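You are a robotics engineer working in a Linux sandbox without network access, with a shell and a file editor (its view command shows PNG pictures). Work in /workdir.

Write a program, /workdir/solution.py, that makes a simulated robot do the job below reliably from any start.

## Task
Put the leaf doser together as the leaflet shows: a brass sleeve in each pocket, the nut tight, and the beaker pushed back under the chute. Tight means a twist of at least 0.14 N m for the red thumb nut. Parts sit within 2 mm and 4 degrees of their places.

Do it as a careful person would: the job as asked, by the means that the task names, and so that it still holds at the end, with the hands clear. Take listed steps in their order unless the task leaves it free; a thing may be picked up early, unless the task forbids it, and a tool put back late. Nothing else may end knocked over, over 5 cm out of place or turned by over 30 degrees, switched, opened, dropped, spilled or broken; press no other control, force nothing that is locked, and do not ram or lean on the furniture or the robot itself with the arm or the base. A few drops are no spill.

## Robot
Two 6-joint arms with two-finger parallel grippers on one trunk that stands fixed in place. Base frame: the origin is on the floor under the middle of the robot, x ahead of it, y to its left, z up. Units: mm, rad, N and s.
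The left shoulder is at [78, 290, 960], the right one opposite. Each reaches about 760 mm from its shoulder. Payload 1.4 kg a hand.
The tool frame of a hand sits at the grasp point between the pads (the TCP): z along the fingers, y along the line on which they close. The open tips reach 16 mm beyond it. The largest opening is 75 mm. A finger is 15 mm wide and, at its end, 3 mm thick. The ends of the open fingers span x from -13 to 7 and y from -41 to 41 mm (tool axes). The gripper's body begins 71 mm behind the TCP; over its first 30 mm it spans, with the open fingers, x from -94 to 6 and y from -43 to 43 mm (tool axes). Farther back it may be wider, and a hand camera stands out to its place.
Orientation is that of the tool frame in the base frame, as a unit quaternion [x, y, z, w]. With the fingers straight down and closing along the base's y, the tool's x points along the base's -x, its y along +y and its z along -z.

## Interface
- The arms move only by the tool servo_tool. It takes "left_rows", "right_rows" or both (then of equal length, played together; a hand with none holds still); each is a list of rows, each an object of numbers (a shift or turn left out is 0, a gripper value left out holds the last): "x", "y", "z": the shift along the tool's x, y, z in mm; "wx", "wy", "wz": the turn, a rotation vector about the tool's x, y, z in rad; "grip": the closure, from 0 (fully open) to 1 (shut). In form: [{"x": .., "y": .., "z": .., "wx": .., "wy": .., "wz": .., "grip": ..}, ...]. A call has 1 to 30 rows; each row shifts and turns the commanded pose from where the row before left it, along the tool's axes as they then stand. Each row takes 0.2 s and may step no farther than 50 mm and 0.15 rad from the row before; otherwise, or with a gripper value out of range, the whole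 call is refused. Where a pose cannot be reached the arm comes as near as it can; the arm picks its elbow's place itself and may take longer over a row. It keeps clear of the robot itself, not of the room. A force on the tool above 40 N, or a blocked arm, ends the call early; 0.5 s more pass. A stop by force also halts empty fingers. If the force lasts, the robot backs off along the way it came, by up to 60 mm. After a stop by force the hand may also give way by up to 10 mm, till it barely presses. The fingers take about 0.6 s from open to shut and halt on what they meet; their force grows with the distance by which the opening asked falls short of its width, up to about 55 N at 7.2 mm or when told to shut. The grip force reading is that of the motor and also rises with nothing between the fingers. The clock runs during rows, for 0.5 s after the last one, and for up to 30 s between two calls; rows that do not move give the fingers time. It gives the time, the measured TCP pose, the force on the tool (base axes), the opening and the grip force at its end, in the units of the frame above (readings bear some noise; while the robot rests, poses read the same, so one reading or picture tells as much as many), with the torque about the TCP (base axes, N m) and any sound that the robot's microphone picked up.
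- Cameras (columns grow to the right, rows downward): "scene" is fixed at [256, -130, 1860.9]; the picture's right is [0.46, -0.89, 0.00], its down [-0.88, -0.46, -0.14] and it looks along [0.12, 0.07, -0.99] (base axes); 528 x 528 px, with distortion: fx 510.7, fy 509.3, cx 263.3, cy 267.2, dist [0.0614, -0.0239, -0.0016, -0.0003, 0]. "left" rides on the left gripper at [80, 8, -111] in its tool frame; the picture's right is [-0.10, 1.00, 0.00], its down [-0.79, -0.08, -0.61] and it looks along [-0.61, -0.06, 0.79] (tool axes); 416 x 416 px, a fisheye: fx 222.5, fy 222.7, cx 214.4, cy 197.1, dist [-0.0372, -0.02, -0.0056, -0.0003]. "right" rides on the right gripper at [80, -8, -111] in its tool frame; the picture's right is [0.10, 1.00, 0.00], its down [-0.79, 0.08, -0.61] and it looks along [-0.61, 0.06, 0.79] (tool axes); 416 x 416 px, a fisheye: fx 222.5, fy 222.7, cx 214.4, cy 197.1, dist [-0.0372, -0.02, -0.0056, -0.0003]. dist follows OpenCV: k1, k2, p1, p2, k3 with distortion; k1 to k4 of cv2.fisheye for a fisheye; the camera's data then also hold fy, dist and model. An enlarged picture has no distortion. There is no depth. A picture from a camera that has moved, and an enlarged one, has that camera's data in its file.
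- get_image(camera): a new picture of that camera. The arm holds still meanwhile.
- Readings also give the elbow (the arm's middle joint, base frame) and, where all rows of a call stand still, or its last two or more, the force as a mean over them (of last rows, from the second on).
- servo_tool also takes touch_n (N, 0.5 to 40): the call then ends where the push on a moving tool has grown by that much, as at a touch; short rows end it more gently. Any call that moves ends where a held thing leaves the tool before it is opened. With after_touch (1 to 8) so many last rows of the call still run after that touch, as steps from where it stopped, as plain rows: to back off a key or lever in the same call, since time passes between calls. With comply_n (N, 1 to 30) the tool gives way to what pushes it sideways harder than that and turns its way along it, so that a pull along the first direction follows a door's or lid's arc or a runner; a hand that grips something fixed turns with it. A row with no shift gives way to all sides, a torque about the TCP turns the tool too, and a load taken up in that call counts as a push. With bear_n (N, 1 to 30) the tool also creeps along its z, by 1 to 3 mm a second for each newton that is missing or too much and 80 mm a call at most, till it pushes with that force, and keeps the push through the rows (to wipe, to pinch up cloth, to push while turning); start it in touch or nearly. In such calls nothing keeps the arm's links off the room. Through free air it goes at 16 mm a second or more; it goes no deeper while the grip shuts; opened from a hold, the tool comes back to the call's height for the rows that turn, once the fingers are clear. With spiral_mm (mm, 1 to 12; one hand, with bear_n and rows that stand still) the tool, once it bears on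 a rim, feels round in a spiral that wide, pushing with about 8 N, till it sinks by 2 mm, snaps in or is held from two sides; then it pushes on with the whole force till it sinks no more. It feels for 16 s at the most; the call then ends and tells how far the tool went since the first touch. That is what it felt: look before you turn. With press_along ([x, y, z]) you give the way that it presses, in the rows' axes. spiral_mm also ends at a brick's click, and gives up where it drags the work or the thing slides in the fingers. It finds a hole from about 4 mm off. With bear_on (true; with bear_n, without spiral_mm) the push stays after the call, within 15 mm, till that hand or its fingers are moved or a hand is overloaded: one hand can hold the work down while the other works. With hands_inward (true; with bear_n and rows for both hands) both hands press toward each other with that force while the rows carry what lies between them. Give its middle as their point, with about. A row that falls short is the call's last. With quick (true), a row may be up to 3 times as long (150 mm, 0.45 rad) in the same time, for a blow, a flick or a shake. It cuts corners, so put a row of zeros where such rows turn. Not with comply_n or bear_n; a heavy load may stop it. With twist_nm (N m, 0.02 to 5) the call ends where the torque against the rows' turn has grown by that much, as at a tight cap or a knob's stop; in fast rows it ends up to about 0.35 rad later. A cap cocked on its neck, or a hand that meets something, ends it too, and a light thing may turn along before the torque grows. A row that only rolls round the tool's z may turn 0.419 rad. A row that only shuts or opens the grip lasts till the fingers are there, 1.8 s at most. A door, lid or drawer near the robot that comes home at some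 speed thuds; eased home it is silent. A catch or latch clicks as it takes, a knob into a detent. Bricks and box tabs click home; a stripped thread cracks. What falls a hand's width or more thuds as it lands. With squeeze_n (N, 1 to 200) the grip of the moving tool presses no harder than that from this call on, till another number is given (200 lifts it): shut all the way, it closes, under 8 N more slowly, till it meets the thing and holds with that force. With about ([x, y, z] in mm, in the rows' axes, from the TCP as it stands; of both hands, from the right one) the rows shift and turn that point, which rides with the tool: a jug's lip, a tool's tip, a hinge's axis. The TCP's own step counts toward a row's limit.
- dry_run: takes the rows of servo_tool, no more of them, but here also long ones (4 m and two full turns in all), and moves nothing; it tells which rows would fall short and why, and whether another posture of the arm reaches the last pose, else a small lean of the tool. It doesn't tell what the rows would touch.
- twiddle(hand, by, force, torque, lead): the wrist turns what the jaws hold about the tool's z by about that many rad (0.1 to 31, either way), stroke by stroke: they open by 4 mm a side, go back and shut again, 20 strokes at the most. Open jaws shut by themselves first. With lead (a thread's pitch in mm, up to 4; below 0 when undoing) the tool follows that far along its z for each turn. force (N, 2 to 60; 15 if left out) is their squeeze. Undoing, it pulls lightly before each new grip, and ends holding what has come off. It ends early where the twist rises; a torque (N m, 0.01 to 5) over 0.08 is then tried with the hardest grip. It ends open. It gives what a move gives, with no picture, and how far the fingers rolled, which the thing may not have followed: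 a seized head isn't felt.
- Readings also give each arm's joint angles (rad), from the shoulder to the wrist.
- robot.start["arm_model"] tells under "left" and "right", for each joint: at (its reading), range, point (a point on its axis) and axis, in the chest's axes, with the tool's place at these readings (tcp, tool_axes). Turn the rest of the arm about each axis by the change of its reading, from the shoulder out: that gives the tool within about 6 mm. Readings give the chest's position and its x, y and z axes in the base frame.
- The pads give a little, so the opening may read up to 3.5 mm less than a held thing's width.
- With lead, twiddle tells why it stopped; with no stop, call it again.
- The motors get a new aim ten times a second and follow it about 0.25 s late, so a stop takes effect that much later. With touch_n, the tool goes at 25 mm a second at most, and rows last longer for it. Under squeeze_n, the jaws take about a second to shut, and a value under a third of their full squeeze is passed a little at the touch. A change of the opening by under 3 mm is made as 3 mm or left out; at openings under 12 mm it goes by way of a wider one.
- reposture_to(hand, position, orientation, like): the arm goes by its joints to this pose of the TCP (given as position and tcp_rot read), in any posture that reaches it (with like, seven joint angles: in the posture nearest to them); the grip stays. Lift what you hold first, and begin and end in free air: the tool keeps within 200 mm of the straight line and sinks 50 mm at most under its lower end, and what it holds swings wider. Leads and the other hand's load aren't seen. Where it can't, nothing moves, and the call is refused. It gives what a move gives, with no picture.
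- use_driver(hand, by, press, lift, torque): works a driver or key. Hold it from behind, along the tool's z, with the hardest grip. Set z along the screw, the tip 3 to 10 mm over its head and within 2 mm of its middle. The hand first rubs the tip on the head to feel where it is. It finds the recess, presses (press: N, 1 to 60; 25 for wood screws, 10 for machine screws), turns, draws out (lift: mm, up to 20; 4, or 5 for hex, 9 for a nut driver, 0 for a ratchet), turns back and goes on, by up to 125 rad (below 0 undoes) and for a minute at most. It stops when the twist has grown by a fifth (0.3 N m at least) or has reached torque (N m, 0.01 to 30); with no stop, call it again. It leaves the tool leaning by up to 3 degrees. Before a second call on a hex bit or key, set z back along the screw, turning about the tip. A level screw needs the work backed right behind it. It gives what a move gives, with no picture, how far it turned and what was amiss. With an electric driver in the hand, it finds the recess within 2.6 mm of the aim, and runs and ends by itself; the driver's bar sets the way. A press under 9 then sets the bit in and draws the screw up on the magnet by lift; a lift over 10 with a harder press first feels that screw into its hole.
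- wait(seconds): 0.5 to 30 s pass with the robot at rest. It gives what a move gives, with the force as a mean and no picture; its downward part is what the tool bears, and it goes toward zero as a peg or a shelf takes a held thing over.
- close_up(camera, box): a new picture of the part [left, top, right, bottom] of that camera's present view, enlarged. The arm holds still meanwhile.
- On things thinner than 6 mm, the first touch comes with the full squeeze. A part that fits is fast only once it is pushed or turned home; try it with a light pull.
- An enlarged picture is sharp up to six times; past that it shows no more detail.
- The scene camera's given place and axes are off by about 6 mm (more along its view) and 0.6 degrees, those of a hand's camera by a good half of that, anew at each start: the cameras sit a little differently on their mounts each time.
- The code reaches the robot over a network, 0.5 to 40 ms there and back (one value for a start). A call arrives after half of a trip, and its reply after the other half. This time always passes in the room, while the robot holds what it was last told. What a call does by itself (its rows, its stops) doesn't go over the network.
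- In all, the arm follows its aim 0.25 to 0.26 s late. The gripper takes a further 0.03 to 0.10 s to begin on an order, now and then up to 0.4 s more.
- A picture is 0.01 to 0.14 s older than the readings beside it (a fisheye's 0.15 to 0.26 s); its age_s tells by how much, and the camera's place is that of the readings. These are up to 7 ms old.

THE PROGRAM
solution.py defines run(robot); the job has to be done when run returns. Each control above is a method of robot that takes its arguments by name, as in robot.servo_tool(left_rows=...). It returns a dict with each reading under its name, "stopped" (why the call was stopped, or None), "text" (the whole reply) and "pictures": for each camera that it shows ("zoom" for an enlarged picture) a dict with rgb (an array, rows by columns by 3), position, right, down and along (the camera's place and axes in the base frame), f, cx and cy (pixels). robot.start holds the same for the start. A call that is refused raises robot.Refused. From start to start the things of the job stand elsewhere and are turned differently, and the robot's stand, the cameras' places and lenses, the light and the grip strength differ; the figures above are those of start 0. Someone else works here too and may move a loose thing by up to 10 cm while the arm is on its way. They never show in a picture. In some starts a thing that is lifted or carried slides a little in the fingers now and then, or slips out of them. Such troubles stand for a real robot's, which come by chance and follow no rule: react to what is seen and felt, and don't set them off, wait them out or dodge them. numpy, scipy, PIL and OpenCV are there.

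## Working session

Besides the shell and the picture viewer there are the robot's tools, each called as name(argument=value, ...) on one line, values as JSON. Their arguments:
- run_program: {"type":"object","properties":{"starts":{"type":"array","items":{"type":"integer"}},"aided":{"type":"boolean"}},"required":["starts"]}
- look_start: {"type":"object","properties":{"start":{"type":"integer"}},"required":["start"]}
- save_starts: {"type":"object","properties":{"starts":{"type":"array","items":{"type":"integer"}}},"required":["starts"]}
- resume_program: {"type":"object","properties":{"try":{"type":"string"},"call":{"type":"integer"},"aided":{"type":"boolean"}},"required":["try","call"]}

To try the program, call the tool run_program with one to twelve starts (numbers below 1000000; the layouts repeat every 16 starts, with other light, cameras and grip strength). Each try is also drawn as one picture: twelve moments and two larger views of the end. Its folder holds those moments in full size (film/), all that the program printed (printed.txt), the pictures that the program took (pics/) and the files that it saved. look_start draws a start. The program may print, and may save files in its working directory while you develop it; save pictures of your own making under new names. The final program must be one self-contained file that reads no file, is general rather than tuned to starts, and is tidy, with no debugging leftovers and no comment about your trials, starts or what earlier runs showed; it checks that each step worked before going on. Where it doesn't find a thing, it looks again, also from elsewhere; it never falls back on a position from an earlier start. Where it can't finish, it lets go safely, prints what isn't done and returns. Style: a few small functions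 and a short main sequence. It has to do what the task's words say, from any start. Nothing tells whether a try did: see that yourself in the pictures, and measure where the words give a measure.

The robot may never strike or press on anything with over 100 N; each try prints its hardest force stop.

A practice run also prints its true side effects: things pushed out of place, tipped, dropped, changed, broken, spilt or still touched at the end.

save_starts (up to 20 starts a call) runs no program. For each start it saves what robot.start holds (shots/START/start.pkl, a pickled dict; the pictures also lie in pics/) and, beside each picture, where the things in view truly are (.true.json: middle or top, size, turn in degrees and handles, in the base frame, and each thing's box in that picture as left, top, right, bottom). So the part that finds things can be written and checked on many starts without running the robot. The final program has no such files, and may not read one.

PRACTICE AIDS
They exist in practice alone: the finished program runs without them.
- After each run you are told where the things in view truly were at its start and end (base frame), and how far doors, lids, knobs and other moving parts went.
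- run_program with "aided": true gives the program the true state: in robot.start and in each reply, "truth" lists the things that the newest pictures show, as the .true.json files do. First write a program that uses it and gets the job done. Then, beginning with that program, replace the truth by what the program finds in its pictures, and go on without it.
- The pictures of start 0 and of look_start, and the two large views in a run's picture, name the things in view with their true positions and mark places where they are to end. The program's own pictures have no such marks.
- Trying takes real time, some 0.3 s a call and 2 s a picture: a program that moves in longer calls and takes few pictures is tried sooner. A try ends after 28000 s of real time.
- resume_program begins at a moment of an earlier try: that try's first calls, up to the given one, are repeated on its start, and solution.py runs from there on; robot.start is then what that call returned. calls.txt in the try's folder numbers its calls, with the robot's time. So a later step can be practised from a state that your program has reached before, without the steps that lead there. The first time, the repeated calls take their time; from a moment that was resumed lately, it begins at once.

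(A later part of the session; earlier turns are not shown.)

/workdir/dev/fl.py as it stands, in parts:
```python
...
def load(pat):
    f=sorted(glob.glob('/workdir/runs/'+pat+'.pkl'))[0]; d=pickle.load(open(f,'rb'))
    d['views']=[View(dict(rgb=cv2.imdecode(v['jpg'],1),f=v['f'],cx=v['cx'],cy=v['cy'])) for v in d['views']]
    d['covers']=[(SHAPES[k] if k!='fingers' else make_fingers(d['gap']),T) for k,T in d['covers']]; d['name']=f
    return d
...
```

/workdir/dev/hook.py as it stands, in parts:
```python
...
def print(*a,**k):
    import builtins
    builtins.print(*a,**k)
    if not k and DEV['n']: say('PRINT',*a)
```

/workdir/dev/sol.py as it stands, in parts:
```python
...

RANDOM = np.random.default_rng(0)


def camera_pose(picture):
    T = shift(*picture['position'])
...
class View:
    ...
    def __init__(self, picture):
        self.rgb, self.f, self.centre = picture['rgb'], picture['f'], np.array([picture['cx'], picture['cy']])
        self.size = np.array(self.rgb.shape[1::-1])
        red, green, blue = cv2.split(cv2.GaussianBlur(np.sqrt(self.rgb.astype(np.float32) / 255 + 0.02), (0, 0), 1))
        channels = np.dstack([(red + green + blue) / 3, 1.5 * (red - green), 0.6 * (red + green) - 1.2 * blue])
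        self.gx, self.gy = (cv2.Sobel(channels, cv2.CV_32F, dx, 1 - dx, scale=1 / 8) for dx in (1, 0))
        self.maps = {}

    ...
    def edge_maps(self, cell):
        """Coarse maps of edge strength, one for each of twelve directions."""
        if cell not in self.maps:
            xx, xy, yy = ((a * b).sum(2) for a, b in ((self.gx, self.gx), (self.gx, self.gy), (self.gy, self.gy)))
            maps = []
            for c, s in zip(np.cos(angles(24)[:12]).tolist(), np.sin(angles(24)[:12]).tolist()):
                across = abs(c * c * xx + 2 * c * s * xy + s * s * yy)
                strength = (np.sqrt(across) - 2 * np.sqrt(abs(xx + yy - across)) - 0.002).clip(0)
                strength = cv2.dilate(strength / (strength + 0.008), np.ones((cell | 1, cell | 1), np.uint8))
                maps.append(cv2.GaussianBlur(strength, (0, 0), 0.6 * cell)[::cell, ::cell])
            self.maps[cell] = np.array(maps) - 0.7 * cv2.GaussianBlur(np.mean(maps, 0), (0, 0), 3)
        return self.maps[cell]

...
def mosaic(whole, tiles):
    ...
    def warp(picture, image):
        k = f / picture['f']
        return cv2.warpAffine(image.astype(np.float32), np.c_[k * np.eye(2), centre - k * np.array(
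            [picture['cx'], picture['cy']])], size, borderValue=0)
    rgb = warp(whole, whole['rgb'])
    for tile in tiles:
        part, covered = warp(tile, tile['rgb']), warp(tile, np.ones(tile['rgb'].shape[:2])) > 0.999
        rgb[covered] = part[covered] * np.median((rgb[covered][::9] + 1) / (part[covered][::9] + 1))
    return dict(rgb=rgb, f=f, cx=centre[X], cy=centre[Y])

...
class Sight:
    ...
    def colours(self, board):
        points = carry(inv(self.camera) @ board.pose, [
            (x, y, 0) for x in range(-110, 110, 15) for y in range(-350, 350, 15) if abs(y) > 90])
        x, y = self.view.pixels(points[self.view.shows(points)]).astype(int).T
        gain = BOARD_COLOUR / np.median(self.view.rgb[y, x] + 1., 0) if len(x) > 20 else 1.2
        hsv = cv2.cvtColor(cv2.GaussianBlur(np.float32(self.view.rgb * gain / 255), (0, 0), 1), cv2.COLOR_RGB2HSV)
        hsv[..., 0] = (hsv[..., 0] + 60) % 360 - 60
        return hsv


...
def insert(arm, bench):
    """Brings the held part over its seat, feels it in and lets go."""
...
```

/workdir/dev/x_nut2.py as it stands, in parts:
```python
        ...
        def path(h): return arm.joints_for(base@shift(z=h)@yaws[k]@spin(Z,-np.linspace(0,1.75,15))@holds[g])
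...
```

```bash
cd /workdir && cat src/h_job.py src/i_main.py
```

```text
# ----------------------------------------------------------------- the job

NUT_SEAT, STROKE = 154.8, 1.22
# What each part goes onto, and where it then sits on that.
SEATS = {
    'chute': ('stand', [shift(-PITCH_CIRCLE, 0, DECK_TOP - 39)]),
    'wheel': ('stand', [shift(z=DECK_TOP)]),
    'sleeve': ('wheel', POCKETS),
    'cover': ('stand', [shift(z=142.4)]),
    'nut': ('stand', [shift(z=NUT_SEAT + 7.3)]),
    'hopper': ('cover', [shift(PITCH_CIRCLE, 0, 12)]),
    'lid': ('hopper', [shift(z=107.9)]),
    'beaker': ('stand', [shift(-88, 0, BASE_TOP)]),
}


def host_of(bench, kind):
    return next(thing for thing in bench.things() if thing.kind == SEATS[kind][0])


def free_seats(bench, kind):
    """The poses on its host at which a part may end, all that look alike included."""
    host = host_of(bench, kind)
    taken = [part.pose[:3, 3] for part in bench.all(kind) if part.mounted]
    return np.concatenate([seat @ symmetries(kind) for seat in SEATS[kind][1]
                           if all(norm((host.pose @ seat)[:3, 3] - place) > 35 for place in taken)])


def take(arm, bench, part, hold, gap):
    """Looks at the part from close by, grips it and lifts it."""
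    goal = part.pose @ hold
    arm.travel(arm.joints_for(shift(*way_back(part.kind, goal)) @ goal), bench.things(), gap)
    if not arm.measure([arm.look(part.points, 12)], part, bench.doubt(part, 4), bench.things()):
        raise Trouble(f'the {part.kind} is not where it was')
    goal = part.pose @ hold
    if not np.isfinite(effort(arm, goal[None], gap, way_back(part.kind, goal), bench.things(part), 2)[0]):
        raise Trouble(f'the {part.kind} cannot be gripped as planned')
    for _ in range(3):
        arm.approach(goal, way_back(part.kind, goal))
        if norm(between(arm.tool @ shift(*PAD), goal @ shift(*PAD))[:3]) < 2.2:
            break
    arm.grip(part, shift(y=-carry(inv(arm.tool) @ goal, PAD)[0, Y]) @ inv(arm.tool) @ part.pose, squeeze_n=200)
    arm.lift()
    arm.measure_grasp([arm.look(carry(arm.tool @ arm.grasp, part.shape.points), 12)], bench.things())


def easiest(arm, bench, poses, lift):
    """Of these poses of the held part, the index of the one that the arm reaches best from above."""
    costs = effort(arm, poses @ inv(arm.grasp), arm.gap + 8, lift * UP, bench.things(arm.held), 2)
    if not np.isfinite(costs.min()):
        raise Trouble(f'the {arm.held.kind} cannot be put there as it is held')
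    return costs.argmin()


def set_down(arm, bench, places):
    part = arm.held
    poses = np.concatenate([place @ symmetries(part.kind) for place in places])
    pose = poses[easiest(arm, bench, shift(z=4) @ poses, BACK_OFF)]
    arm.travel(arm.joints_for(shift(z=BACK_OFF) @ pose @ inv(arm.grasp)), bench.things())
    arm.approach(shift(z=10) @ pose @ inv(arm.grasp), (BACK_OFF - 10) * UP)
    arm.approach(shift(z=-4) @ pose @ inv(arm.grasp), BACK_OFF * UP, free=False)
    say('SET', (arm.tool @ arm.grasp - pose)[:3, 3])
    part.pose = pose
    arm.let_go()
    arm.shift_by(way_back(part.kind, arm.tool))


def look_at_fit(arm, bench, host, seat, wide=False):
    """Measures the held part and its host; gives how far the part is from its seat."""
    part = arm.held
    part.pose = arm.tool @ arm.grasp
    views = [arm.look(np.vstack([part.points, carry(host.pose @ seat, part.shape.points)]), 12)]
    if wide:
        views.insert(0, arm.look(bench.stand.points[bench.stand.shape.points[:, Z] > 95]))
    arm.measure_grasp(views[::-1], bench.things())
    if wide or host is bench.stand:
        arm.measure(views, bench.stand, FIXED, bench.things())
    if host is not bench.stand:
        arm.measure(views, host, host.doubt(0.3, 0.2, 0.003, 0.05 if host.kind == 'wheel' else 0.005), bench.things())
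    part.pose = arm.tool @ arm.grasp
    return part.middle - carry(host.pose @ seat, part.shape.middle)[0]


def insert(arm, bench):
    """Brings the held part over its seat, feels it in and lets go."""
    part = arm.held
    host, seats, (clear, entry, release) = host_of(bench, part.kind), free_seats(bench, part.kind), DEPTHS[part.kind]
    seat = seats[easiest(arm, bench, shift(z=release + 4) @ host.pose @ seats, clear - release - 8 + HEADROOM)]

    def above(height):
        return shift(z=height) @ host.pose @ seat @ inv(arm.grasp)

    def come_to(height, free, aside=(0, 0)):
        arm.approach(shift(*aside) @ above(height), min(clear + BACK_OFF - height, BACK_OFF) * UP, free)
    arm.travel(arm.line(above(clear), BACK_OFF * UP)[-1], bench.things())
    come_to(clear + 14, free=True)
    say('HIGH', look_at_fit(arm, bench, host, seat, wide=True))
    for attempt in range(12):
        come_to(entry + 7, free=True)
        if not attempt:
            say('HOVER', look_at_fit(arm, bench, host, seat))
        aside = 0.7 * np.sqrt(max(attempt - 1, 0)) * spin(Z, 2.4 * attempt)[:2, X]
        come_to(max(entry - 9, release - 3), False, aside)
        offset = look_at_fit(arm, bench, host, seat)
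        say('PROBE', offset)
        if offset[Z] < max(entry - 4, release + 2):
            break
    else:
        raise Trouble(f'the {part.kind} does not go in')
    if offset[Z] > release + 2:
        arm.shift_by((release - 4 - offset[Z]) * UP)
        say('DOWN', (arm.tool - above(0))[:3, 3], arm.reply[arm.name + '_contact_force'])
    arm.let_go()
    part.pose, part.mounted = host.pose @ seat, True
    arm.shift_by(way_back(part.kind, arm.tool))


def misplacement(arm, bench, part, across, up):
    """Where a part that has been let go is, seen from where it should be; looks from more sides while that is off."""
    host, seat, postures, found = host_of(bench, part.kind), part.pose, [arm.q], None
    for count in range(4):
        if count:
            postures.append(viewpoint(arm, bench.things(), part.middle, 220, postures))
            arm.travel(postures[-1], bench.things(), FULL_GAP)
        views, seen = [arm.look(part.points, 35)], Thing(part.kind, seat)
        arm.measure(views, Thing(host.kind, host.pose), FIXED, bench.things(host))
        if arm.measure(views, seen, seen.doubt(2, 5, .03, .03), bench.things(part)):
            found = inv(seat) @ seen.pose
            say('END', six(between(seat, seen.pose)))
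            off = seen.middle - carry(seat, part.shape.middle)[0]
            if norm(off[:2]) < across and off[Z] < up and tilt(found) < 0.06:
                return np.eye(4)
    return found


def nut_height(arm, bench, nut):
    """Measures how far the nut still is above its seat."""
    (cover,) = bench.all('cover')
    views = [arm.look(np.vstack([cover.points, nut.points]), 5)]
    arm.measure(views, Thing('cover', cover.pose), FIXED, bench.things(cover))
    if not arm.measure(views, nut, nut.doubt(.3, 2, .01, .01), bench.things(), 0.25):
        raise Trouble('the nut is not on its stud')
    height = nut.pose[Z, 3] - BOARD_TOP - NUT_SEAT
    nut.pose = bench.pose @ shift(z=NUT_SEAT + height)
    return height


def twist(arm, axis, squeeze):
    """Grips the nut, turns it by one stroke or till the fingers slip, and lets go; gives the torque against the turn."""
    try:
        arm.set_gap(0, squeeze_n=squeeze)
        arm.glide(arm.joints_for(axis @ spin(Z, np.linspace(0, -STROKE, 16)[1:]) @ inv(axis) @ arm.tool))
        return arm.reply[arm.name + '_torque'][Z]
    finally:
        arm.set_gap(46)


def tighten(arms, bench):
    """Turns the nut down and then, with a firmer grip each time, until it has twice resisted more than it must."""
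    (nut,), holds, yaws = bench.all('nut'), grasps('nut')[0], -angles(36)
    tools = (bench.pose @ shift(z=NUT_SEAT - 3.5) @ spin(Z, yaws) @ holds[:, None]).reshape(-1, 4, 4)
    costs = np.array([effort(arm, tools, 46, 14 * UP, bench.things(nut)) for arm in arms]).reshape(2, -1, 36)
    a, g, k = np.unravel_index(sum(np.roll(costs, -i, 2) for i in range(8)).argmin(), costs.shape)
    arm, free, seated = arms[a], [0.05], []

    def unwinding():
        return shift(z=-3.5) @ nut.pose @ spin(Z, yaws[k] - np.linspace(STROKE, 0, 10)) @ holds[g]
    nut.pose = bench.pose @ shift(z=nut.pose[Z, 3] - BOARD_TOP)
    arm.travel(arm.line(unwinding()[-1], 30 * UP)[-1], bench.things(), 46)
    height = nut_height(arm, bench, nut)
    arm.approach(unwinding()[-1], 30 * UP, free=False)
    for count in range(60):
        with suppress(Trouble):
            (seated if height < 0.4 else free).append(twist(arm, bench.pose, 30 + 10 * len(seated)))
        path = arm.joints_for(unwinding())
        arm.glide(path[norm(path - arm.q, axis=1).argmin():], gap=46)
        if count % 4 == 0 or height < 1.7:
            height = nut_height(arm, bench, nut)
        say('NUT', count, '%.2f' % height, free[-1], seated, carry(inv(nut.pose) @ arm.tool, PAD)[0])
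        if np.sum(seated - np.median(free) > (0.2 if len(seated) < 8 else 0.14)) >= 2 and height < 0.4:
            return arm.shift_by(BACK_OFF * UP)
    raise Trouble('the nut does not get tight')


def push_beaker(arms, bench):
    """Pushes the beaker along the base with the fingertips until it stands in its stop."""
    (beaker,), home = bench.all('beaker'), bench.pose @ shift(0.6 - PITCH_CIRCLE, 0, BASE_TOP)
    pushes = home @ spin(Z, np.linspace(-.3, .3, 7)) @ shift(-20, 0, 20)
    pushes = (pushes[:, None] @ spin(Y, -np.radians(range(50, 76, 5))) @ DOWN @ shift(5, 0, -14.3)).reshape(-1, 4, 4)
    ways = np.cross(pushes[:, :3, Y], UP)
    for _ in range(4):
        left = home[:3, 3] - beaker.pose[:3, 3]
        backs = -(norm(left) + 11) * ways
        costs = np.array([effort(arm, pushes, 16, backs, bench.things(beaker)) for arm in arms])
        a, k = np.unravel_index((costs + 0.1 * norm(np.cross(ways, left), axis=1)).argmin(), costs.shape)
        say('push', a, k, costs.min())
        arm, start = arms[a], shift(*backs[k]) @ pushes[k]
        arm.travel(arm.joints_for(shift(z=20) @ start), bench.things(), 16)
        arm.measure([arm.look(beaker.points, 50)], bench.stand, FIXED, bench.things())
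        arm.approach(start, 20 * UP)
        arm.shift_by(pushes[k][:3, 3] - arm.tool[:3, 3] + 8 * ways[k] + 4 * UP)
        say('pushed', (arm.tool - pushes[k])[:3, 3], arm.reply[arm.name + '_contact_force'])
        arm.shift_by(20 * UP - 50 * ways[k])
        beaker.pose = home
        found = misplacement(arm, bench, beaker, 1.8, 3)
        if found is None:
            beaker.mounted = False
            break
        if np.allclose(found, np.eye(4)):
            return
        beaker.pose = home @ found
    raise Trouble('the beaker does not reach its stop')
def free_hand(cell, arm):
    """Backs off after a mishap and puts down what is still between the fingers."""
    with suppress(Trouble):
        if not arm.parked:
            arm.shift_by(30 * UP)
    if arm.held and arm.gap > 1.5:
        set_down(arm, cell.bench, stages(cell.arms, cell.bench, arm.held))
    elif arm.held:
        middle = carry(arm.tool, PAD)
        arm.held.pose = shift(*middle[0, :2], cell.bench.level(middle)[0])
        arm.let_go()


def mount(cell, kind):
    """Gets one part of this kind onto its seat, by way of the table where no single grip will do."""
    bench, part = cell.bench, None
    for _ in range(6):
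        seats = host_of(bench, kind).pose @ free_seats(bench, kind)
        part, arm, hold, gap, stage = plan(cell.arms, bench, part or cell.find(kind), seats)
        take(arm, bench, part, hold, gap)
        if stage is not None:
            set_down(arm, bench, [stage])
            part = None
            continue
        insert(arm, bench)
        found = misplacement(arm, bench, part, 7, 2.5)
        if found is not None and np.allclose(found, np.eye(4)):
            return
        print(f'the {kind} is not seated')
        part.mounted = False
        if found is None:
            part = None
        else:
            part.pose = part.pose @ found
    raise Trouble(f'the {kind} does not get to its place')


def persist(cell, action):
    """Does a step; after a mishap it frees the hands and tries again."""
    for attempt in range(10):
        try:
            for arm in cell.arms if attempt else ():
                free_hand(cell, arm)
            return action()
        except Trouble as trouble:
            print(trouble)
    raise Trouble('tried too often')


def steps(cell):
    """The leaflet's steps, by name."""
    def put(kind):
        return f'put the {kind} in place', lambda: mount(cell, kind)

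    def push_back():
        if cell.bench.loose('beaker') or not cell.bench.all('beaker'):
            mount(cell, 'beaker')
        push_beaker(cell.arms, cell.bench)
    return [('find the bench', cell.get_ready), *map(put, ['chute', 'wheel', *['sleeve'] * 5, 'cover', 'nut']),
            ('tighten the nut', lambda: tighten(cell.arms, cell.bench)), *map(put, ['hopper', 'lid']),
            ('push the beaker back', push_back)]


def run(robot):
    cell = Cell(robot)
    left = steps(cell)
    with suppress(Trouble, robot.Refused):
        while left:
            persist(cell, left[0][1])
            left.pop(0)
    for arm in cell.arms if cell.bench else ():
        with suppress(Trouble, robot.Refused):
            free_hand(cell, arm)
            arm.park(cell.bench.things())
    print('not done: ' + '; '.join(name for name, _ in left) if left else 'the doser is put together')
```

```bash
cd /workdir && cat dev/hook.py dev/x_job.py dev/build.sh dev/replay0.py dev/ed.py; ls; ls runs 2>/dev/null | tail -12
```

```text
import sys, pickle, os, time; sys.path.insert(0,'/workdir/dev')
np.set_printoptions(precision=1,suppress=True,linewidth=200)
cv2.setNumThreads(1)
class Spy:
    def __init__(s,robot): s.r=robot; s.start=robot.start; s.Refused=robot.Refused; s.n=0; s.log=[]
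    def __getattr__(s,name):
        if name.startswith('__'): raise AttributeError(name)
        def f(**kw):
            r=getattr(s.r,name)(**kw); s.n+=1; DEV['n']=s.n
            s.log.append((s.n,name,kw,{k:v for k,v in r.items() if k not in('pictures','arm_model')}|{'cam':camera_pose(p) for p in r.get('pictures',{}).values()}))
            if r.get('stopped'): say('STOP',r['stopped'])
            return r
        return f
DEV=dict(n=0,k=0,out=[],t=time.process_time())
def say(*a):
    with open('log.txt','a') as f: print('%3d'%DEV['n'],*a,file=f)
def six(e): return np.r_[e[:3],np.degrees(e[3:])]
_fit,_agree=fit,agreement
def fit(views,shape,prior,doubt,covers=()):
    r=_fit(views,shape,prior,doubt,covers); DEV['fit']=(views,shape,prior,doubt,covers,r); return r
def shot(tag):
    views,shape,prior,doubt,covers,(C,H,q)=DEV['fit']; a=_agree(views[0],shape,C,covers); DEV['k']+=1
    say('  fit',tag,'%.2f'%a,six(between(prior,C)),'sd',six(np.sqrt(np.diag(doubt))),'->',six(np.sqrt(np.diag(inv(H+inv(doubt))))))
    os.makedirs('fits',exist_ok=True); name='fits/%03d_%03d_%s'%(DEV['n'],DEV['k'],tag.replace(' ','_'))
    v=views[-1]; im=np.clip(v.rgb,0,255).astype(np.uint8).copy()
    for x,y in outline(v,shape,C,covers,200)[1]: cv2.circle(im,(int(x*16),int(y*16)),12,(0,255,0),-1,cv2.LINE_AA,4)
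    cv2.putText(im,'%d %s %.2f'%(DEV['n'],tag,a),(4,18),0,.6,(255,255,0),2,cv2.LINE_AA); cv2.imwrite(name+'.jpg',im[...,::-1])
    names={id(s):k for k,s in SHAPES.items()}
    pickle.dump(dict(views=[dict(jpg=cv2.imencode('.png',np.clip(v.rgb,0,255).astype(np.uint8))[1],f=v.f,cx=v.centre[0],cy=v.centre[1]) for v in views],kind=names.get(id(shape),'fingers'),prior=prior,doubt=doubt,C=C,H=H,covers=[(names.get(id(s),'fingers'),T) for s,T in covers],**DEV.get('arm',{})),open(name+'.pkl','wb'))
def _wrap(name,tag):
    f=getattr(Arm,name)
    def g(self,*a,**k):
        DEV['arm']=dict(side=self.side,q=self.q,gap=self.gap,mount=self.mount,aim=self.aim,held=self.held and self.held.kind)
        t=tag(self,*a)
        try: return f(self,*a,**k)
        finally: shot(self.name[0]+' '+t)
    setattr(Arm,name,g)
_wrap('measure',lambda s,v,t,*a:t.kind[:6]); _wrap('measure_grasp',lambda s,*a:'held '+s.held.kind); _wrap('find_fingers',lambda s:'fingers')
def freeze(obj,path):
    class P(pickle.Pickler):
        def persistent_id(s,o):
            if isinstance(o,Spy): return 'ROBOT'
            if isinstance(o,Shape): return next((k for k,v in SHAPES.items() if v is o),None)
            if isinstance(o,type) and o.__name__ in globals() and globals()[o.__name__] is o: return 'class '+o.__name__
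            if isinstance(o,View): return 'view'
    P(open(path,'wb')).dump(obj)
def thaw(path,robot=None):
    class U(pickle.Unpickler):
        def persistent_load(s,k): return robot if k=='ROBOT' else None if k=='view' else globals()[k[6:]] if k.startswith('class ') else SHAPES[k]
    return U(open(path,'rb')).load()

_app=Arm.approach
def _approach(self,goal,back,free=True):
    _app(self,goal,back,free); say('  app',(self.tool-goal)[:3,3],'q',(self.q-self.joints_for(goal))*1000,'F',self.reply[self.name+'_contact_force'])
Arm.approach=_approach

def describe(p): return '%s %s tilt %.0f az %.0f'%(p.kind,p.middle.round(),np.degrees(tilt(p.pose)),np.degrees(np.arctan2(p.pose[1,2],p.pose[0,2])))
_update=Bench.update
def _upd(self,sight,target=None):
    t=time.process_time(); before=[(p.kind,p.pose,p.mounted,p is target) for p in self.parts]; r=_update(self,sight,target); DEV['k']+=1
    sc={id(p):s for j in self.judged.values() for s,p in j}
    say('update %.0fs'%(time.process_time()-t),target and describe(target),'->','; '.join(describe(p)+' %.2f'%sc[id(p)] for p in r),'missing',[k for k in COUNTS if len(self.all(k))<COUNTS[k]]); self.judged=None
    os.makedirs('fits',exist_ok=True); name='fits/%03d_%03d_update'%(DEV['n'],DEV['k']); v=sight.view; im=np.clip(v.rgb,0,255).astype(np.uint8).copy()
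    pickle.dump(dict(png=cv2.imencode('.png',im)[1],f=v.f,cx=v.centre[0],cy=v.centre[1],camera=sight.camera,covers=[T for s,T in sight.covers],before=before,bench=self.pose,leaflet=self.fixtures[-1].pose),open(name+'.pkl','wb'))
    for p in self.parts:
        for x,y in outline(v,p.shape,inv(sight.camera)@p.pose,(),120)[1]: cv2.circle(im,(int(x*16),int(y*16)),12,(0,255,0) if p in r else (0,255,255),-1,cv2.LINE_AA,4)
    cv2.putText(im,'%d'%DEV['n'],(4,18),0,.6,(255,255,0),2,cv2.LINE_AA); cv2.imwrite(name+'.jpg',im[...,::-1]); return r
Bench.update=_upd
_plan=plan
def plan(arms,bench,part,seats):
    t=time.process_time(); part,arm,hold,gap,stage=r=_plan(arms,bench,part,seats)
    say('plan',part.kind,arm.name,'pitch %.0f'%np.degrees(np.arccos(-hold[2,2])),'gap',gap,'stage',stage is not None and describe(Thing(part.kind,stage)),'%.0fs'%(time.process_time()-t)); return r
_take=take
def take(arm,bench,part,hold,gap):
    _take(arm,bench,part,hold,gap); say('taken',arm.gap,six(between(hold,inv(arm.grasp))))
def print(*a,**k):
    import builtins
    builtins.print(*a,**k)
    if not k and DEV['n']: say('PRINT',*a)
def run(robot):
    robot=Spy(robot); cfg=eval(open('/workdir/dev/cfg.txt').read())
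    try:
        if robot.start.get('time_s',1)>0:
            DEV['n']=robot.n=cfg['call']; folder='/workdir/runs/'+cfg['run']
            robot.start=pickle.load(open(folder+'/start.pkl','rb')); cell,done=thaw(folder+'/state%d.pkl'%cfg['call'],robot)
            for arm in cell.arms: arm.hand=make_hand(arm.side)
        else: cell,done=Cell(robot),0
        pickle.dump(robot.start,open('start.pkl','wb'))
        for name,action in steps(cell)[done:cfg['until']]:
            freeze((cell,done),'state%d.pkl'%robot.n); say('=====',name,done,'%.0f'%time.process_time()); done+=1
            persist(cell,action)
        freeze((cell,done),'state%d.pkl'%robot.n)
        for arm in cell.arms: free_hand(cell,arm); arm.park(cell.bench.things())
        print('DONE')
    finally:
        pickle.dump(robot.log,open('log.pkl','wb'))
#!/bin/bash
# usage: build.sh [extra dev file]  -> solution.py ; always also dev/sol.py
cd /workdir
python3 - "$@" <<'P'
import glob,sys
src='\n\n\n'.join(open(f).read().strip('\n') for f in sorted(glob.glob('src/[a-z]_*.py')))+'\n'
open('dev/sol.py','w').write(src)
if len(sys.argv)>1:
    open('solution.py','w').write(src+''.join('\n\n'+open(f).read() for f in sys.argv[1:] if f!='final'))
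P
# replay0.py RUN: find_bench + first update from the saved pictures
import sys,json,glob,pickle,resource,time
exec(open('/workdir/dev/sol.py').read()); from PIL import Image
np.set_printoptions(precision=1,suppress=True,linewidth=200); cv2.setNumThreads(1)
d='/workdir/runs/'+sys.argv[1]
class R:
    start=pickle.load(open(d+'/start.pkl','rb')); files=sorted(glob.glob(d+'/pics/*_zoom.png'))[2:]
    def close_up(s,camera,box):
        f=s.files.pop(0); j=json.load(open(f[:-3]+'json')); j['rgb']=np.array(Image.open(f).convert('RGB')); return {'pictures':{'zoom':j}}
mem('import'); B,sight=find_bench(R()); print(sight.view.rgb.shape); mem('bench'); B.update(sight); mem('update')
for p in B.parts: print(p.kind,p.middle,'%.0f'%np.degrees(tilt(p.pose)))
def sub(f,a,b):
    f='/workdir/src/'+[n for n in __import__('os').listdir('/workdir/src') if n.startswith(f+'_')][0]
    s=open(f).read(); assert s.count(a)==1,(f,a,s.count(a)); open(f,'w').write(s.replace(a,b))
dev
pics
runs
shots
show.py
solution.py
src
start0
028_start2
028_start39
028_start5
029_start10
030_start49
030_start50
030_start53
030_start55
030_start57
030_start58
030_start59
030_start60
```

```bash
cd /workdir && export OMP_NUM_THREADS=1 && cat > /tmp/e.py <<'E'
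import sys; sys.path.insert(0,'dev'); from ed import sub
sub('c','''        red, green, blue = cv2.split(cv2.GaussianBlur(np.sqrt(self.rgb.astype(np.float32) / 255 + 0.02), (0, 0), 1))
        channels = np.dstack([(red + green + blue) / 3, 1.5 * (red - green), 0.6 * (red + green) - 1.2 * blue])
''','''        channels = cv2.transform(cv2.GaussianBlur(cv2.LUT(self.rgb, TONES), (0, 0), 1), GREY_AND_HUES)
''')
sub('c','''RANDOM = np.random.default_rng(0)
''','''RANDOM = np.random.default_rng(0)
TONES = np.sqrt(np.arange(256, dtype=np.float32) / 255 + 0.02)
GREY_AND_HUES = np.array([(1 / 3, 1 / 3, 1 / 3), (1.5, -1.5, 0), (0.6, 0.6, -1.2)])
''')
sub('c','''self.rgb, self.f, self.centre = picture['rgb'], picture['f'], np.array([picture['cx'], picture['cy']])
        self.size = np.array(self.rgb.shape[1::-1])''','''self.rgb, self.f = np.asarray(picture['rgb'], np.uint8), picture['f']
        self.centre, self.size = np.array([picture['cx'], picture['cy']]), np.array(self.rgb.shape[1::-1])''')
sub('c','''            xx, xy, yy = ((a * b).sum(2) for a, b in ((self.gx, self.gx), (self.gx, self.gy), (self.gy, self.gy)))
''','''            xx, xy, yy = (np.einsum('ijk,ijk->ij', a, b) for a, b in ((self.gx,) * 2, (self.gx, self.gy), (self.gy,) * 2))
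''')
sub('c','''0.6 * cell)[::cell, ::cell])''','''0.6 * cell)[::cell, ::cell].copy())''')
sub('c','''        return cv2.warpAffine(image.astype(np.float32), np.c_[k * np.eye(2), centre - k * np.array(
            [picture['cx'], picture['cy']])], size, borderValue=0)
    rgb = warp(whole, whole['rgb'])
    for tile in tiles:
        part, covered = warp(tile, tile['rgb']), warp(tile, np.ones(tile['rgb'].shape[:2])) > 0.999
        rgb[covered] = part[covered] * np.median((rgb[covered][::9] + 1) / (part[covered][::9] + 1))
''','''        corner = centre - k * np.array([picture['cx'], picture['cy']])
        return cv2.warpAffine(np.asarray(image, np.uint8), np.c_[k * np.eye(2), corner], size)
    rgb = warp(whole, whole['rgb'])
    for tile in tiles:
        covered = warp(tile, np.full(tile['rgb'].shape[:2], 255)) == 255
        part = warp(tile, tile['rgb'])[covered]
        rgb[covered] = (part * np.median((rgb[covered][::9] + 1.) / (part[::9] + 1.)) + 0.5).clip(0, 255)
''')
sub('d','''        hsv = cv2.cvtColor(cv2.GaussianBlur(np.float32(self.view.rgb * gain / 255), (0, 0), 1), cv2.COLOR_RGB2HSV)
''','''        hsv = cv2.cvtColor(cv2.GaussianBlur(self.view.rgb * np.float32(gain / 255), (0, 0), 1), cv2.COLOR_RGB2HSV)
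''')
E
python3 /tmp/e.py && dev/build.sh && python3 dev/replay0.py 030_start55
```

```text
import peak MB 91 now 91 cpu 1
(2020, 2092, 3)
bench peak MB 372 now 276 cpu 5
update peak MB 459 now 424 cpu 37
lid [ 407.4 -389.6  754.3] 1
wheel [553.7 129.4 761.1] 0
cover [ 593.3 -238.8  755.8] 1
nut [ 350.1 -162.7  744.8] 89
beaker [ 405.6 -285.4  761.4] 1
hopper [ 613.4 -389.   797.4] 0
chute [352.6  40.9 744.9] 92
sleeve [359.3 153.1 744.1] 93
sleeve [449.6 211.9 755. ] 0
sleeve [527.3 266.8 755. ] 0
sleeve [437.  330.2 745. ] 0
sleeve [633.7 229.4 755.2] 1
```

```bash
cd /workdir && export OMP_NUM_THREADS=1 && cat > /tmp/o.py <<'E'
import pickle,glob,numpy as np
np.set_printoptions(precision=2,suppress=True,linewidth=200)
for d in sorted(glob.glob('runs/030*')):
    try: L=pickle.load(open(d+'/log.pkl','rb'))
    except Exception as e: print(d,e); continue
    for n,name,kw,r in L:
        if 'out of reach' in r.get('text',''):
            t=r['text']; i=t.index('out of reach'); side='left' if 'left_rows' in kw else 'right'
            print(d[-7:],n,name,side,len(kw.get(side+'_rows',[])),repr(t[max(0,i-60):i+230].split('\n')[0 if '\n' not in t[max(0,i-60):i] else -1][:300]) if 0 else repr([l for l in t.split('\n') if 'out of reach' in l][0][:330]),np.array(r[side+'_joint angles']))
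E
python3 /tmp/o.py | head -30
```

```text
start50 411 servo_tool right 3 "right hand out of reach, approached as far as the arm can: row 1 (row 1: the arm can't take that pose from this posture; short by 0.0 mm and 0.052 rad)" [ 0.74  0.61  0.    1.16  0.47  1.45 -0.07]
runs/030_start55 [Errno 2] No such file or directory: 'runs/030_start55/log.pkl'
start60 460 servo_tool right 3 "right hand out of reach, approached as far as the arm can: row 1 (row 1: the arm can't take that pose from this posture; short by 0.0 mm and 0.052 rad)" [ 0.58  0.69  0.    1.02  0.59  1.31 -0.14]
```

```bash
cd /workdir && export OMP_NUM_THREADS=1 && cat > /tmp/o.py <<'E'
import pickle,glob,numpy as np
np.set_printoptions(precision=3,suppress=True,linewidth=200)
for d,k in (('runs/030_start50',411),('runs/030_start60',460)):
    L=pickle.load(open(d+'/log.pkl','rb'))
    for n,name,kw,r in L:
        if k-4<=n<=k+2 and name!='close_up':
            print(n,name,{a:(b if not a.endswith('rows') else (len(b),b[0])) for a,b in kw.items()},np.array(r['right_joint angles']),r['right_finger_gap'],r['right_contact_force'])
    print([r['text'] for n,name,kw,r in L if n==k][0][:600])
E
python3 /tmp/o.py | cut -c1-420; grep -l "fell short" runs/*/printed.txt
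```

```text
408 servo_tool {'right_rows': (17, {'x': 1.6, 'y': -0.2, 'z': -0.4, 'wx': 0.001, 'wy': 0.008, 'wz': 0.001})} [ 0.738  0.621  0.     1.098  0.518  1.447 -0.066] 4.3 [4.6, 4.2, 1.1]
410 servo_tool {'right_rows': (8, {'x': -0.7, 'y': -0.6, 'z': -0.2, 'wx': 0.003, 'wy': -0.002, 'wz': -0.0})} [ 0.738  0.613  0.     1.159  0.463  1.447 -0.066] 4.3 [3.8, 3.2, 0.1]
411 servo_tool {'right_rows': (3, {'x': -0.0, 'y': 0.0, 'z': -0.0, 'wx': -0.0, 'wy': -0.0, 'wz': -0.0, 'grip': 0.729})} [ 0.737  0.614  0.     1.157  0.471  1.449 -0.068] 20.2 [-0.2, 1.1, 0.3]
412 reposture_to {'hand': 'right', 'position': [481.16325779703556, 105.5272632914064, 1010.5120129759102], 'like': [0.737, 0.614, 0.0, 1.157, 0.471, 1.449, -0.068], 'orientation': [-0.3764501409513174, 0.816667720001354, 0.19424241183154337, 0.3919298558816213]} [ 0.738  0.618  0.     1.127  0.499  1.45  -0.068] 20.2 [-2.2, -4.5, -2.5]
413 servo_tool {'right_rows': (9, {'x': 0.1, 'y': -0.2, 'z': 0.1, 'wx': 0.0, 'wy': -0.0, 'wz': 0.0})} [ 0.737  0.646  0.     0.974  0.632  1.45  -0.07 ] 20.2 [-3.0, -3.3, -1.6]
time_s: 1094.4
left_position: [24.8, 442.0, 1038.8]
left_tcp_rot: [0.778, -0.613, -0.11, -0.084]
left_contact_force: [-0.5, 0.7, -0.4]
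left_mean force: [0.17, 0.51, -0.01]
left_torque: [0.03, 0.0, 0.05]
left_finger_gap: 46.1
left_gripper_force: 0.0
left_joint angles: [-1.806, -0.522, 0.0, 1.955, 1.431, 1.576, -0.002]
left_elbow: [86.1, 192.0, 1188.9]
right_position: [481.1, 105.5, 1001.9]
right_tcp_rot: [-0.376, 0.817, 0.194, 0.392]
right_contact_force: [-0.2, 1.1, 0.3]
right_mean force: [1.19, 0.92, 0.2]
right_torque: [-0.02, 0.03, 0.02]
right_finger_gap: 20.2
right_gripper_force: 0.1
right_j
457 servo_tool {'right_rows': (17, {'x': 3.7, 'y': 0.1, 'z': -0.1, 'wx': -0.001, 'wy': 0.015, 'wz': 0.005})} [ 0.581  0.696  0.     0.953  0.642  1.306 -0.14 ] 4.0 [4.0, 2.4, 0.4]
459 servo_tool {'right_rows': (8, {'x': 0.4, 'y': -0.3, 'z': 0.1, 'wx': 0.001, 'wy': 0.001, 'wz': 0.0})} [ 0.583  0.688  0.     1.021  0.585  1.304 -0.14 ] 4.0 [4.1, 2.6, -0.1]
460 servo_tool {'right_rows': (3, {'x': -0.0, 'y': 0.0, 'z': -0.0, 'wx': -0.0, 'wy': 0.0, 'wz': 0.0, 'grip': 0.733})} [ 0.581  0.689  0.     1.018  0.588  1.307 -0.14 ] 20.0 [0.5, -0.6, 0.4]
461 reposture_to {'hand': 'right', 'position': [529.9762350028577, 53.368813368957824, 1008.7959838521427], 'like': [0.581, 0.689, 0.0, 1.018, 0.588, 1.307, -0.14], 'orientation': [-0.3693656419425724, 0.8266674197735449, 0.2060670514798543, 0.3711150359817025]} [ 0.581  0.693  0.     0.99   0.611  1.306 -0.14 ] 20.0 [-2.9, -1.6, -1.1]
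462 servo_tool {'right_rows': (9, {'x': 0.5, 'y': -0.0, 'z': 0.4, 'wx': -0.0, 'wy': 0.0, 'wz': 0.0})} [ 0.581  0.728  0.     0.824  0.744  1.306 -0.14 ] 20.0 [-3.5, -3.0, -2.1]
time_s: 1262.8
left_position: [22.8, 441.7, 1029.8]
left_tcp_rot: [0.781, -0.613, -0.105, -0.059]
left_contact_force: [-0.5, -0.2, 0.5]
left_mean force: [0.28, 0.43, 0.06]
left_torque: [0.0, -0.02, 0.03]
left_finger_gap: 45.5
left_gripper_force: 0.1
left_joint angles: [-1.785, -0.497, 0.0, 1.979, 1.422, 1.614, 0.021]
left_elbow: [83.0, 196.1, 1192.0]
right_position: [529.6, 53.9, 1001.0]
right_tcp_rot: [-0.37, 0.826, 0.206, 0.371]
right_contact_force: [0.5, -0.6, 0.4]
right_mean force: [-0.84, -0.76, -0.16]
right_torque: [0.02, 0.01, 0.01]
right_finger_gap: 20.0
right_gripper_force: 0.1
right_
runs/028_start39/printed.txt
runs/030_start50/printed.txt
runs/030_start60/printed.txt
```

```bash
cd /workdir && export OMP_NUM_THREADS=1 && cat > /tmp/o.py <<'E'
import re,glob,numpy as np
# errors of free approaches inside insert (those before HIGH / HOVER)
E={}
for f in sorted(glob.glob('runs/030*/log.txt')):
    L=[l for l in open(f) if ' fit ' not in l]; kind=''
    for a,b in zip(L,L[1:]):
        if '=====' in a: kind=a.split()[4]
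        if ' app ' in a and ('HIGH' in b or 'HOVER' in b or 'taken' in b):
            e=np.array(re.findall(r'\[([^\]]*)\]',a)[0].split(),float); E.setdefault((b.split()[1],kind),[]).append((np.linalg.norm(e).round(1),f[14:16],a[:3]))
for k,v in sorted(E.items()): print(k,len(v),'med',np.median([x[0] for x in v]).round(1),[(float(a),b,c) for a,b,c in sorted(v)[-3:]])
E
python3 /tmp/o.py; cat dev/kin_sim.py | head -60
```

```text
('HIGH', 'beaker') 5 med 5.6 [(5.6, '60', '539'), (6.1, '57', '456'), (37.9, '49', '560')]
('HIGH', 'chute') 7 med 3.0 [(3.5, '59', ' 47'), (3.9, '53', ' 49'), (4.3, '57', ' 49')]
('HIGH', 'cover') 6 med 4.7 [(4.9, '50', '195'), (6.3, '59', '201'), (6.8, '57', '196')]
('HIGH', 'hopper') 6 med 6.8 [(8.1, '60', '477'), (8.5, '57', '387'), (9.3, '59', '419')]
('HIGH', 'lid') 4 med 7.2 [(3.4, '49', '485'), (10.9, '60', '506'), (11.7, '57', '409')]
('HIGH', 'nut') 5 med 1.8 [(1.8, '50', '219'), (2.2, '49', '282'), (3.7, '57', '215')]
('HIGH', 'sleeve') 35 med 3.1 [(8.4, '57', '173'), (9.1, '58', '174'), (13.8, '58', '231')]
('HIGH', 'wheel') 7 med 5.8 [(6.0, '58', ' 77'), (6.6, '57', ' 73'), (10.8, '53', ' 69')]
('HOVER', 'beaker') 5 med 4.2 [(4.2, '57', '459'), (6.7, '49', '563'), (13.6, '49', '507')]
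('HOVER', 'chute') 7 med 2.1 [(2.2, '60', ' 80'), (2.6, '58', ' 57'), (4.2, '53', ' 52')]
('HOVER', 'cover') 6 med 3.4 [(3.6, '57', '199'), (6.0, '49', '263'), (6.6, '60', '245')]
('HOVER', 'hopper') 6 med 4.6 [(4.7, '57', '390'), (5.3, '60', '455'), (7.8, '59', '422')]
('HOVER', 'lid') 4 med 4.3 [(1.4, '49', '488'), (7.2, '60', '509'), (10.0, '57', '412')]
('HOVER', 'nut') 5 med 1.6 [(1.6, '57', '218'), (1.6, '60', '269'), (2.1, '59', '229')]
('HOVER', 'sleeve') 35 med 2.0 [(5.8, '58', '177'), (8.0, '58', '234'), (13.6, '53', '159')]
('HOVER', 'wheel') 7 med 3.4 [(3.4, '60', '100'), (4.4, '58', ' 80'), (6.0, '53', ' 72')]
('taken', 'beaker') 5 med 1.8 [(1.8, '49', '555'), (1.9, '59', '456'), (2.0, '57', '451')]
('taken', 'chute') 8 med 1.3 [(1.4, '60', ' 72'), (1.7, '59', ' 42'), (2.8, '57', ' 43')]
('taken', 'cover') 6 med 1.6 [(1.7, '57', '191'), (1.8, '50', '190'), (3.0, '58', '249')]
('taken', 'hopper') 7 med 1.9 [(2.3, '57', '382'), (2.3, '60', '472'), (4.2, '59', '399')]
('taken', 'lid') 4 med 1.5 [(1.1, '59', '437'), (1.9, '60', '501'), (3.2, '57', '404')]
('taken', 'nut') 5 med 2.1 [(2.1, '50', '214'), (2.1, '60', '261'), (2.2, '49', '277')]
('taken', 'sleeve') 37 med 1.6 [(2.2, '53', '105'), (2.5, '58', '213'), (3.0, '60', '192')]
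('taken', 'wheel') 7 med 1.5 [(1.5, '59', ' 62'), (1.6, '60', ' 92'), (1.9, '50', ' 62')]
# kinematic stand-in: kin_sim.py layouts... ; seed via SEED, disturbance via MOVE
import sys,os,json,glob,pickle,time
exec(open('/workdir/dev/sol.py').read())
np.set_printoptions(precision=1,suppress=True,linewidth=200)
def say(*a): pass
_persist=persist
def persist(cell,action): return action()
def six(e): return e
rng=np.random.default_rng(int(os.environ.get('SEED',0))); MOVE=float(os.environ.get('MOVE',0)); V=os.environ.get('V')
class Fake:
    def __init__(s,start):
        s.start=start; s.n=0; s.t=0; s.q={n:READY*(SIDES[n],1,1,1,1,1) for n in SIDES}; s.gap={n:75 for n in SIDES}; s.T={n:links(SIDES[n],s.q[n])[-1] for n in SIDES}
        s.start=start|s.reply(None)
    def reply(s,stop):
        r={'stopped':stop and stop+AIM_RESET,'text':''}
        for n,side in SIDES.items():
            q=s.q[n]*(-side,1,1,1,side,-side)+(0,0,0,0,TURN/4,0); r[n+'_joint angles']=[q[0],q[1],0,*q[2:]]; r[n+'_finger_gap']=s.gap[n]; r[n+'_contact_force']=0; r[n+'_torque']=[0,0,.5 if getattr(s,'sq',0)>30 else 0]
        return r
    def servo_tool(s,**k):
        n='left' if 'left_rows' in k else 'right'; s.sq=k.get('squeeze_n',getattr(s,'sq',0)); s.n+=1; s.t+=.2*len(k[n+'_rows'])+.5
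        for row in k[n+'_rows']:
            six=np.array([row[a] for a in ('x','y','z','wx','wy','wz')]); assert norm(six[:3])<=50 and norm(six[3:])<=.15,six
            s.T[n]=s.T[n]@step(six); q=solve(SIDES[n],s.T[n])
            if not slack(q)>-.02: print('   !! row out of range',q)
            else: s.q[n]=q
            if 'grip' in row: s.gap[n]=75*(1-row['grip']) if row['grip']<1 else s.width
        return s.reply('torque' if 'twist_nm' in k and k.get('twist_nm') and len(k[n+'_rows'])>25 else None)
LAGS*=0; LAG_GROWTH*=0
Arm.look=lambda s,*a:None
Arm.measure=lambda s,*a:True
def mg(s,v,t): s.held.pose=s.tool@s.grasp
Arm.measure_grasp=mg
Arm.sight=lambda s,v:None
Bench.update=lambda s,sight,target=None:[target] if target else []
Cell.survey=lambda s:None
_nh=nut_height
def nut_height(arm,bench,nut):
    h=max(nut.pose[2,3]-740-NUT_SEAT-3,0); nut.pose=bench.pose@shift(z=NUT_SEAT+h); return h
_plan=plan; LOG=[]
def plan(arms,bench,part,seats):
    part,arm,hold,gap,stage=r=_plan(arms,bench,part,seats); arm.robot.width=gap-22
    LOG.append('%s%s%.0f%s'%(part.kind[:2],arm.name[0].upper(),np.degrees(np.arctan2(hold[0,2],-hold[2,2])) if part.kind not in('cover','wheel') else np.degrees(np.arccos(-hold[2,2])),'' if stage is None else '>(%.0f,%.0f,t%.0f)'%(*stage[:2,3],np.degrees(tilt(stage))))); return r
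def world(n):
    T={}
    for f in glob.glob(f'/workdir/shots/{n}/pics/000_*.true.json'):
        for t in json.load(open(f))['things']: T[(t['name'],tuple(t['centre']))]=t
    x0,y0=[(455,-10),(455,40),(455,90),(555,-10),(505,40),(555,-60),(505,40),(505,-60),(455,-60),(505,-60),(605,-60),(505,40),(505,40),(505,-10),(455,-60),(505,-60)][n]
    B=Bench(shift(x0+12.5,y0,740)); B.fixtures.append(Thing('leaflet',B.pose@shift(230,0,-10)))
    for t in T.values():
        kind=t['name'].split()[-1]
        if kind not in COUNTS: continue
        yaw=np.radians(t['yaw']+90); c=np.array(t['centre']); S=SHAPES[kind]
        if t['tilt']<3: P=shift(*c)@spin(Z,yaw)@shift(*-S.middle)
        elif t['tilt']>85: P=shift(*c[:2],B.level(c)[0])@spin(Z,yaw)@lying(kind)
        else:
            Ps=[shift(*c)@spin(Z,a)@spin(Y,np.radians(t['tilt']))@spin(Z,yaw-a)@shift(*-S.middle) for a in rng.permutation(angles(72))]
            def bad(P):
                p=carry(P,S.points); return round(abs((p[:,2]-B.level(p)).min())/1.5)
            P=min(Ps,key=bad)
        B.parts.append(Thing(kind,P))
```

```bash
cd /workdir && grep -v ' fit ' runs/030_start53/log.txt | awk '$1>=144 && $1<=170' | cut -c1-170; echo; grep -v ' fit ' runs/030_start57/log.txt | awk '$1>=400 && $1<=420' | cut -c1-170
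```

```text
149   app [ 0.1 -1.2 -2.5] q [-1.6  5.9 -2.6  4.1 -0.3  6.1] F [-1.0, -2.0, 1.5]
150   app [-0.7 -1.2 -2.1] q [-1.6  0.9  6.4 -4.9  5.7  1.1] F [-0.8, -2.4, 1.6]
151   app [ 1.1  0.8 -0.5] q [-1.6  3.9 -5.6  0.1  1.7  1.1] F [0.2, 1.3, -1.1]
154 taken 28.3 [-1.3  0.   2.   0.1  0.4  0.2]
156   app [ 2.1 -1.1  3.2] q [ -0.8   1.7 -17.    5.6  -8.   -4.6] F [4.4, -0.3, 0.5]
158 HIGH [ 3.  -1.8 51.2]
159   app [ 2.  -0.7 13.4] q [ -0.5 -18.8 -13.6   6.6  -5.6  -0. ] F [2.3, -0.1, 1.5]
160 HOVER [ 2.4 -1.2 49.9]
161   app [-0.4  0.3 -2.6] q [ 2.5  0.3  5.8 -4.2 -7.5  3.3] F [2.0, 0.4, 0.2]
162 PROBE [-0.5  0.2 18.2]
165 END [-0.3 -0.1  0.4  0.  -0.   0. ]
165 ===== put the sleeve in place 7 138
170 update 2s sleeve [716. 270. 745.] tilt 90 az 6 -> sleeve [710. 267. 739.] tilt 91 az 5 0.54 missing []
170 PRINT no way to grip the sleeve

402   app [-4.6  1.4  3. ] q [  3.6 -27.7  17.4  16.5 -16.5   4.8] F [-1.0, -0.1, 1.1]
403   app [-2.8  0.8  3.1] q [  1.6 -20.7  16.4   0.5  -9.5   4.8] F [-0.3, 0.4, 1.7]
404   app [-2.4  0.5  2. ] q [  0.6 -15.7   9.4   9.5  -5.5  -5.2] F [-1.4, -0.3, 1.8]
407 taken 16.3 [-0.2  0.2 -4.5  0.3  0.1 -0.5]
409   app [9.5 6.9 0.4] q [  5.9  40.1 -50.9   0.1  -5.7   3.8] F [4.1, 1.4, 1.2]
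411 HIGH [ 7.3  3.5 21.5]
412   app [8.9 4.5 1.2] q [  2.2  35.  -48.2   4.2  -5.2   3.1] F [2.9, 1.0, 1.2]
413 HOVER [ 8.9  4.1 15.6]
414   app [17.6  7.4  6.7] q [ -0.6  45.1 -57.7 -34.2  -0.5  -0.6] F [3.4, 1.3, 1.8]
415 PROBE [18.5  7.8  5.1]
416   app [8.8 4.  1.9] q [  1.3  31.2 -43.   -0.9  -4.9   4.7] F [4.2, 2.0, 1.3]
417   app [17.   7.4  7.2] q [ -0.7  38.4 -45.3 -46.6   2.1  -3.3] F [3.9, 1.2, 2.8]
418 PROBE [17.8  7.7  5.8]
419   app [7.1 3.2 3.7] q [  1.2  20.4 -31.9  -5.4  -3.7   0. ] F [2.7, 1.0, 1.5]
420   app [16.4  6.5  6.6] q [ -0.3  35.5 -40.6 -46.7  -3.   -1.1] F [3.1, 0.6, 2.8]
```

```bash
cd /workdir && export OMP_NUM_THREADS=1; grep -v ' fit ' runs/030_start57/log.txt | awk '$1>=396 && $1<=446' | grep -v " app " | cut -c1-170; cat dev/tx.py; python3 dev/tx.py 030_start53 154 162 | cut -c1-250;  python3 dev/tx.py 030_start57 407 417 | cut -c1-250
```

```text
397 END [ 2.4  0.1 -1.8 -0.3  0.9 -0. ]
397 ===== put the lid in place 12 197
399 update 1s lid [ 423. -400.  754.] tilt 0 az -120 -> lid [ 419. -404.  754.] tilt 1 az 149 0.72 missing []
399 plan lid right pitch 55 gap 40 stage False 1s
407 taken 16.3 [-0.2  0.2 -4.5  0.3  0.1 -0.5]
411 HIGH [ 7.3  3.5 21.5]
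413 HOVER [ 8.9  4.1 15.6]
415 PROBE [18.5  7.8  5.1]
418 PROBE [17.8  7.7  5.8]
421 PROBE [17.   5.9  5.3]
424 PROBE [5.8 3.7 5.3]
427 PROBE [15.6  5.7  4. ]
430 PROBE [8.5 1.5 7.3]
433 PROBE [1.5 3.2 4.9]
436 PROBE [1.5 0.5 5.8]
439 PROBE [4.9 1.7 4.1]
442 PROBE [0.5 0.8 0.5]
445 END [ 0.9 -0.3  0.1 -0.   0.   0. ]
445 ===== push the beaker back 13 211
import pickle,sys,numpy as np
np.set_printoptions(precision=2,suppress=True,linewidth=200)
L=pickle.load(open('/workdir/runs/'+sys.argv[1]+'/log.pkl','rb'))
for n,name,kw,r in L:
    if int(sys.argv[2])<=n<=int(sys.argv[3]):
        side='left' if 'left_rows' in kw or 'left' in (kw.get('hand'),kw.get('camera')) else 'right'
        rows=kw.get(side+'_rows',[])
        print(n,name,side[0],len(rows),[x.get('grip') for x in rows[:1]],r.get(side+'_position'),'F',r.get(side+'_contact_force'),'gap',r.get(side+'_finger_gap'),'q',r.get(side+'_joint angles'),[l[:170] for l in r.get('text','').split('\n') if 'reach' in l or 'stopped' in l or 'sound' in l or 'hear' in l])
154 close_up r 0 [] None F None gap None q None []
155 servo_tool r 29 [None] [578.7, -98.1, 959.2] F [-1.1, -0.7, 0.5] gap 28.3 q [0.171, 1.031, 0.0, 0.529, 1.396, 1.108, 1.974] []
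156 servo_tool r 15 [None] [582.8, -96.9, 928.4] F [4.4, -0.3, 0.5] gap 28.3 q [0.171, 1.009, 0.0, 0.702, 1.241, 1.107, 1.974] []
157 close_up r 0 [] None F None gap None q None []
158 close_up r 0 [] None F None gap None q None []
159 servo_tool r 15 [None] [582.2, -96.3, 927.1] F [2.3, -0.1, 1.5] gap 28.3 q [0.171, 1.021, 0.0, 0.684, 1.251, 1.101, 1.948] []
160 close_up r 0 [] None F None gap None q None []
161 servo_tool r 16 [None] [580.1, -95.0, 896.4] F [2.0, 0.4, 0.2] gap 28.3 q [0.175, 1.028, 0.0, 0.789, 1.162, 1.103, 1.955] []
162 close_up r 0 [] None F None gap None q None []
407 close_up r 0 [] None F None gap None q None []
408 servo_tool r 21 [None] [541.7, -62.6, 1085.6] F [-5.1, -3.1, -3.8] gap 16.3 q [0.44, 0.396, 0.0, 1.185, 0.613, 1.51, -0.023] []
409 servo_tool r 15 [None] [555.3, -57.8, 1059.8] F [4.1, 1.4, 1.2] gap 16.3 q [0.435, 0.41, 0.0, 1.292, 0.457, 1.496, -0.026] []
410 close_up r 0 [] None F None gap None q None []
411 close_up r 0 [] None F None gap None q None []
412 servo_tool r 16 [None] [557.3, -56.8, 1054.0] F [2.9, 1.0, 1.2] gap 16.3 q [0.431, 0.415, 0.0, 1.311, 0.431, 1.484, -0.023] []
413 close_up r 0 [] None F None gap None q None []
414 servo_tool r 17 [None] [565.6, -52.7, 1043.6] F [3.4, 1.3, 1.8] gap 16.3 q [0.429, 0.426, 0.0, 1.363, 0.332, 1.48, -0.028] []
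415 close_up r 0 [] None F None gap None q None []
416 servo_tool r 18 [None] [556.8, -56.5, 1054.8] F [4.2, 2.0, 1.3] gap 16.3 q [0.431, 0.414, 0.0, 1.311, 0.431, 1.485, -0.023] []
417 servo_tool r 17 [None] [564.9, -53.7, 1043.3] F [3.9, 1.2, 2.8] gap 16.3 q [0.429, 0.419, 0.0, 1.375, 0.321, 1.478, -0.031] []
```

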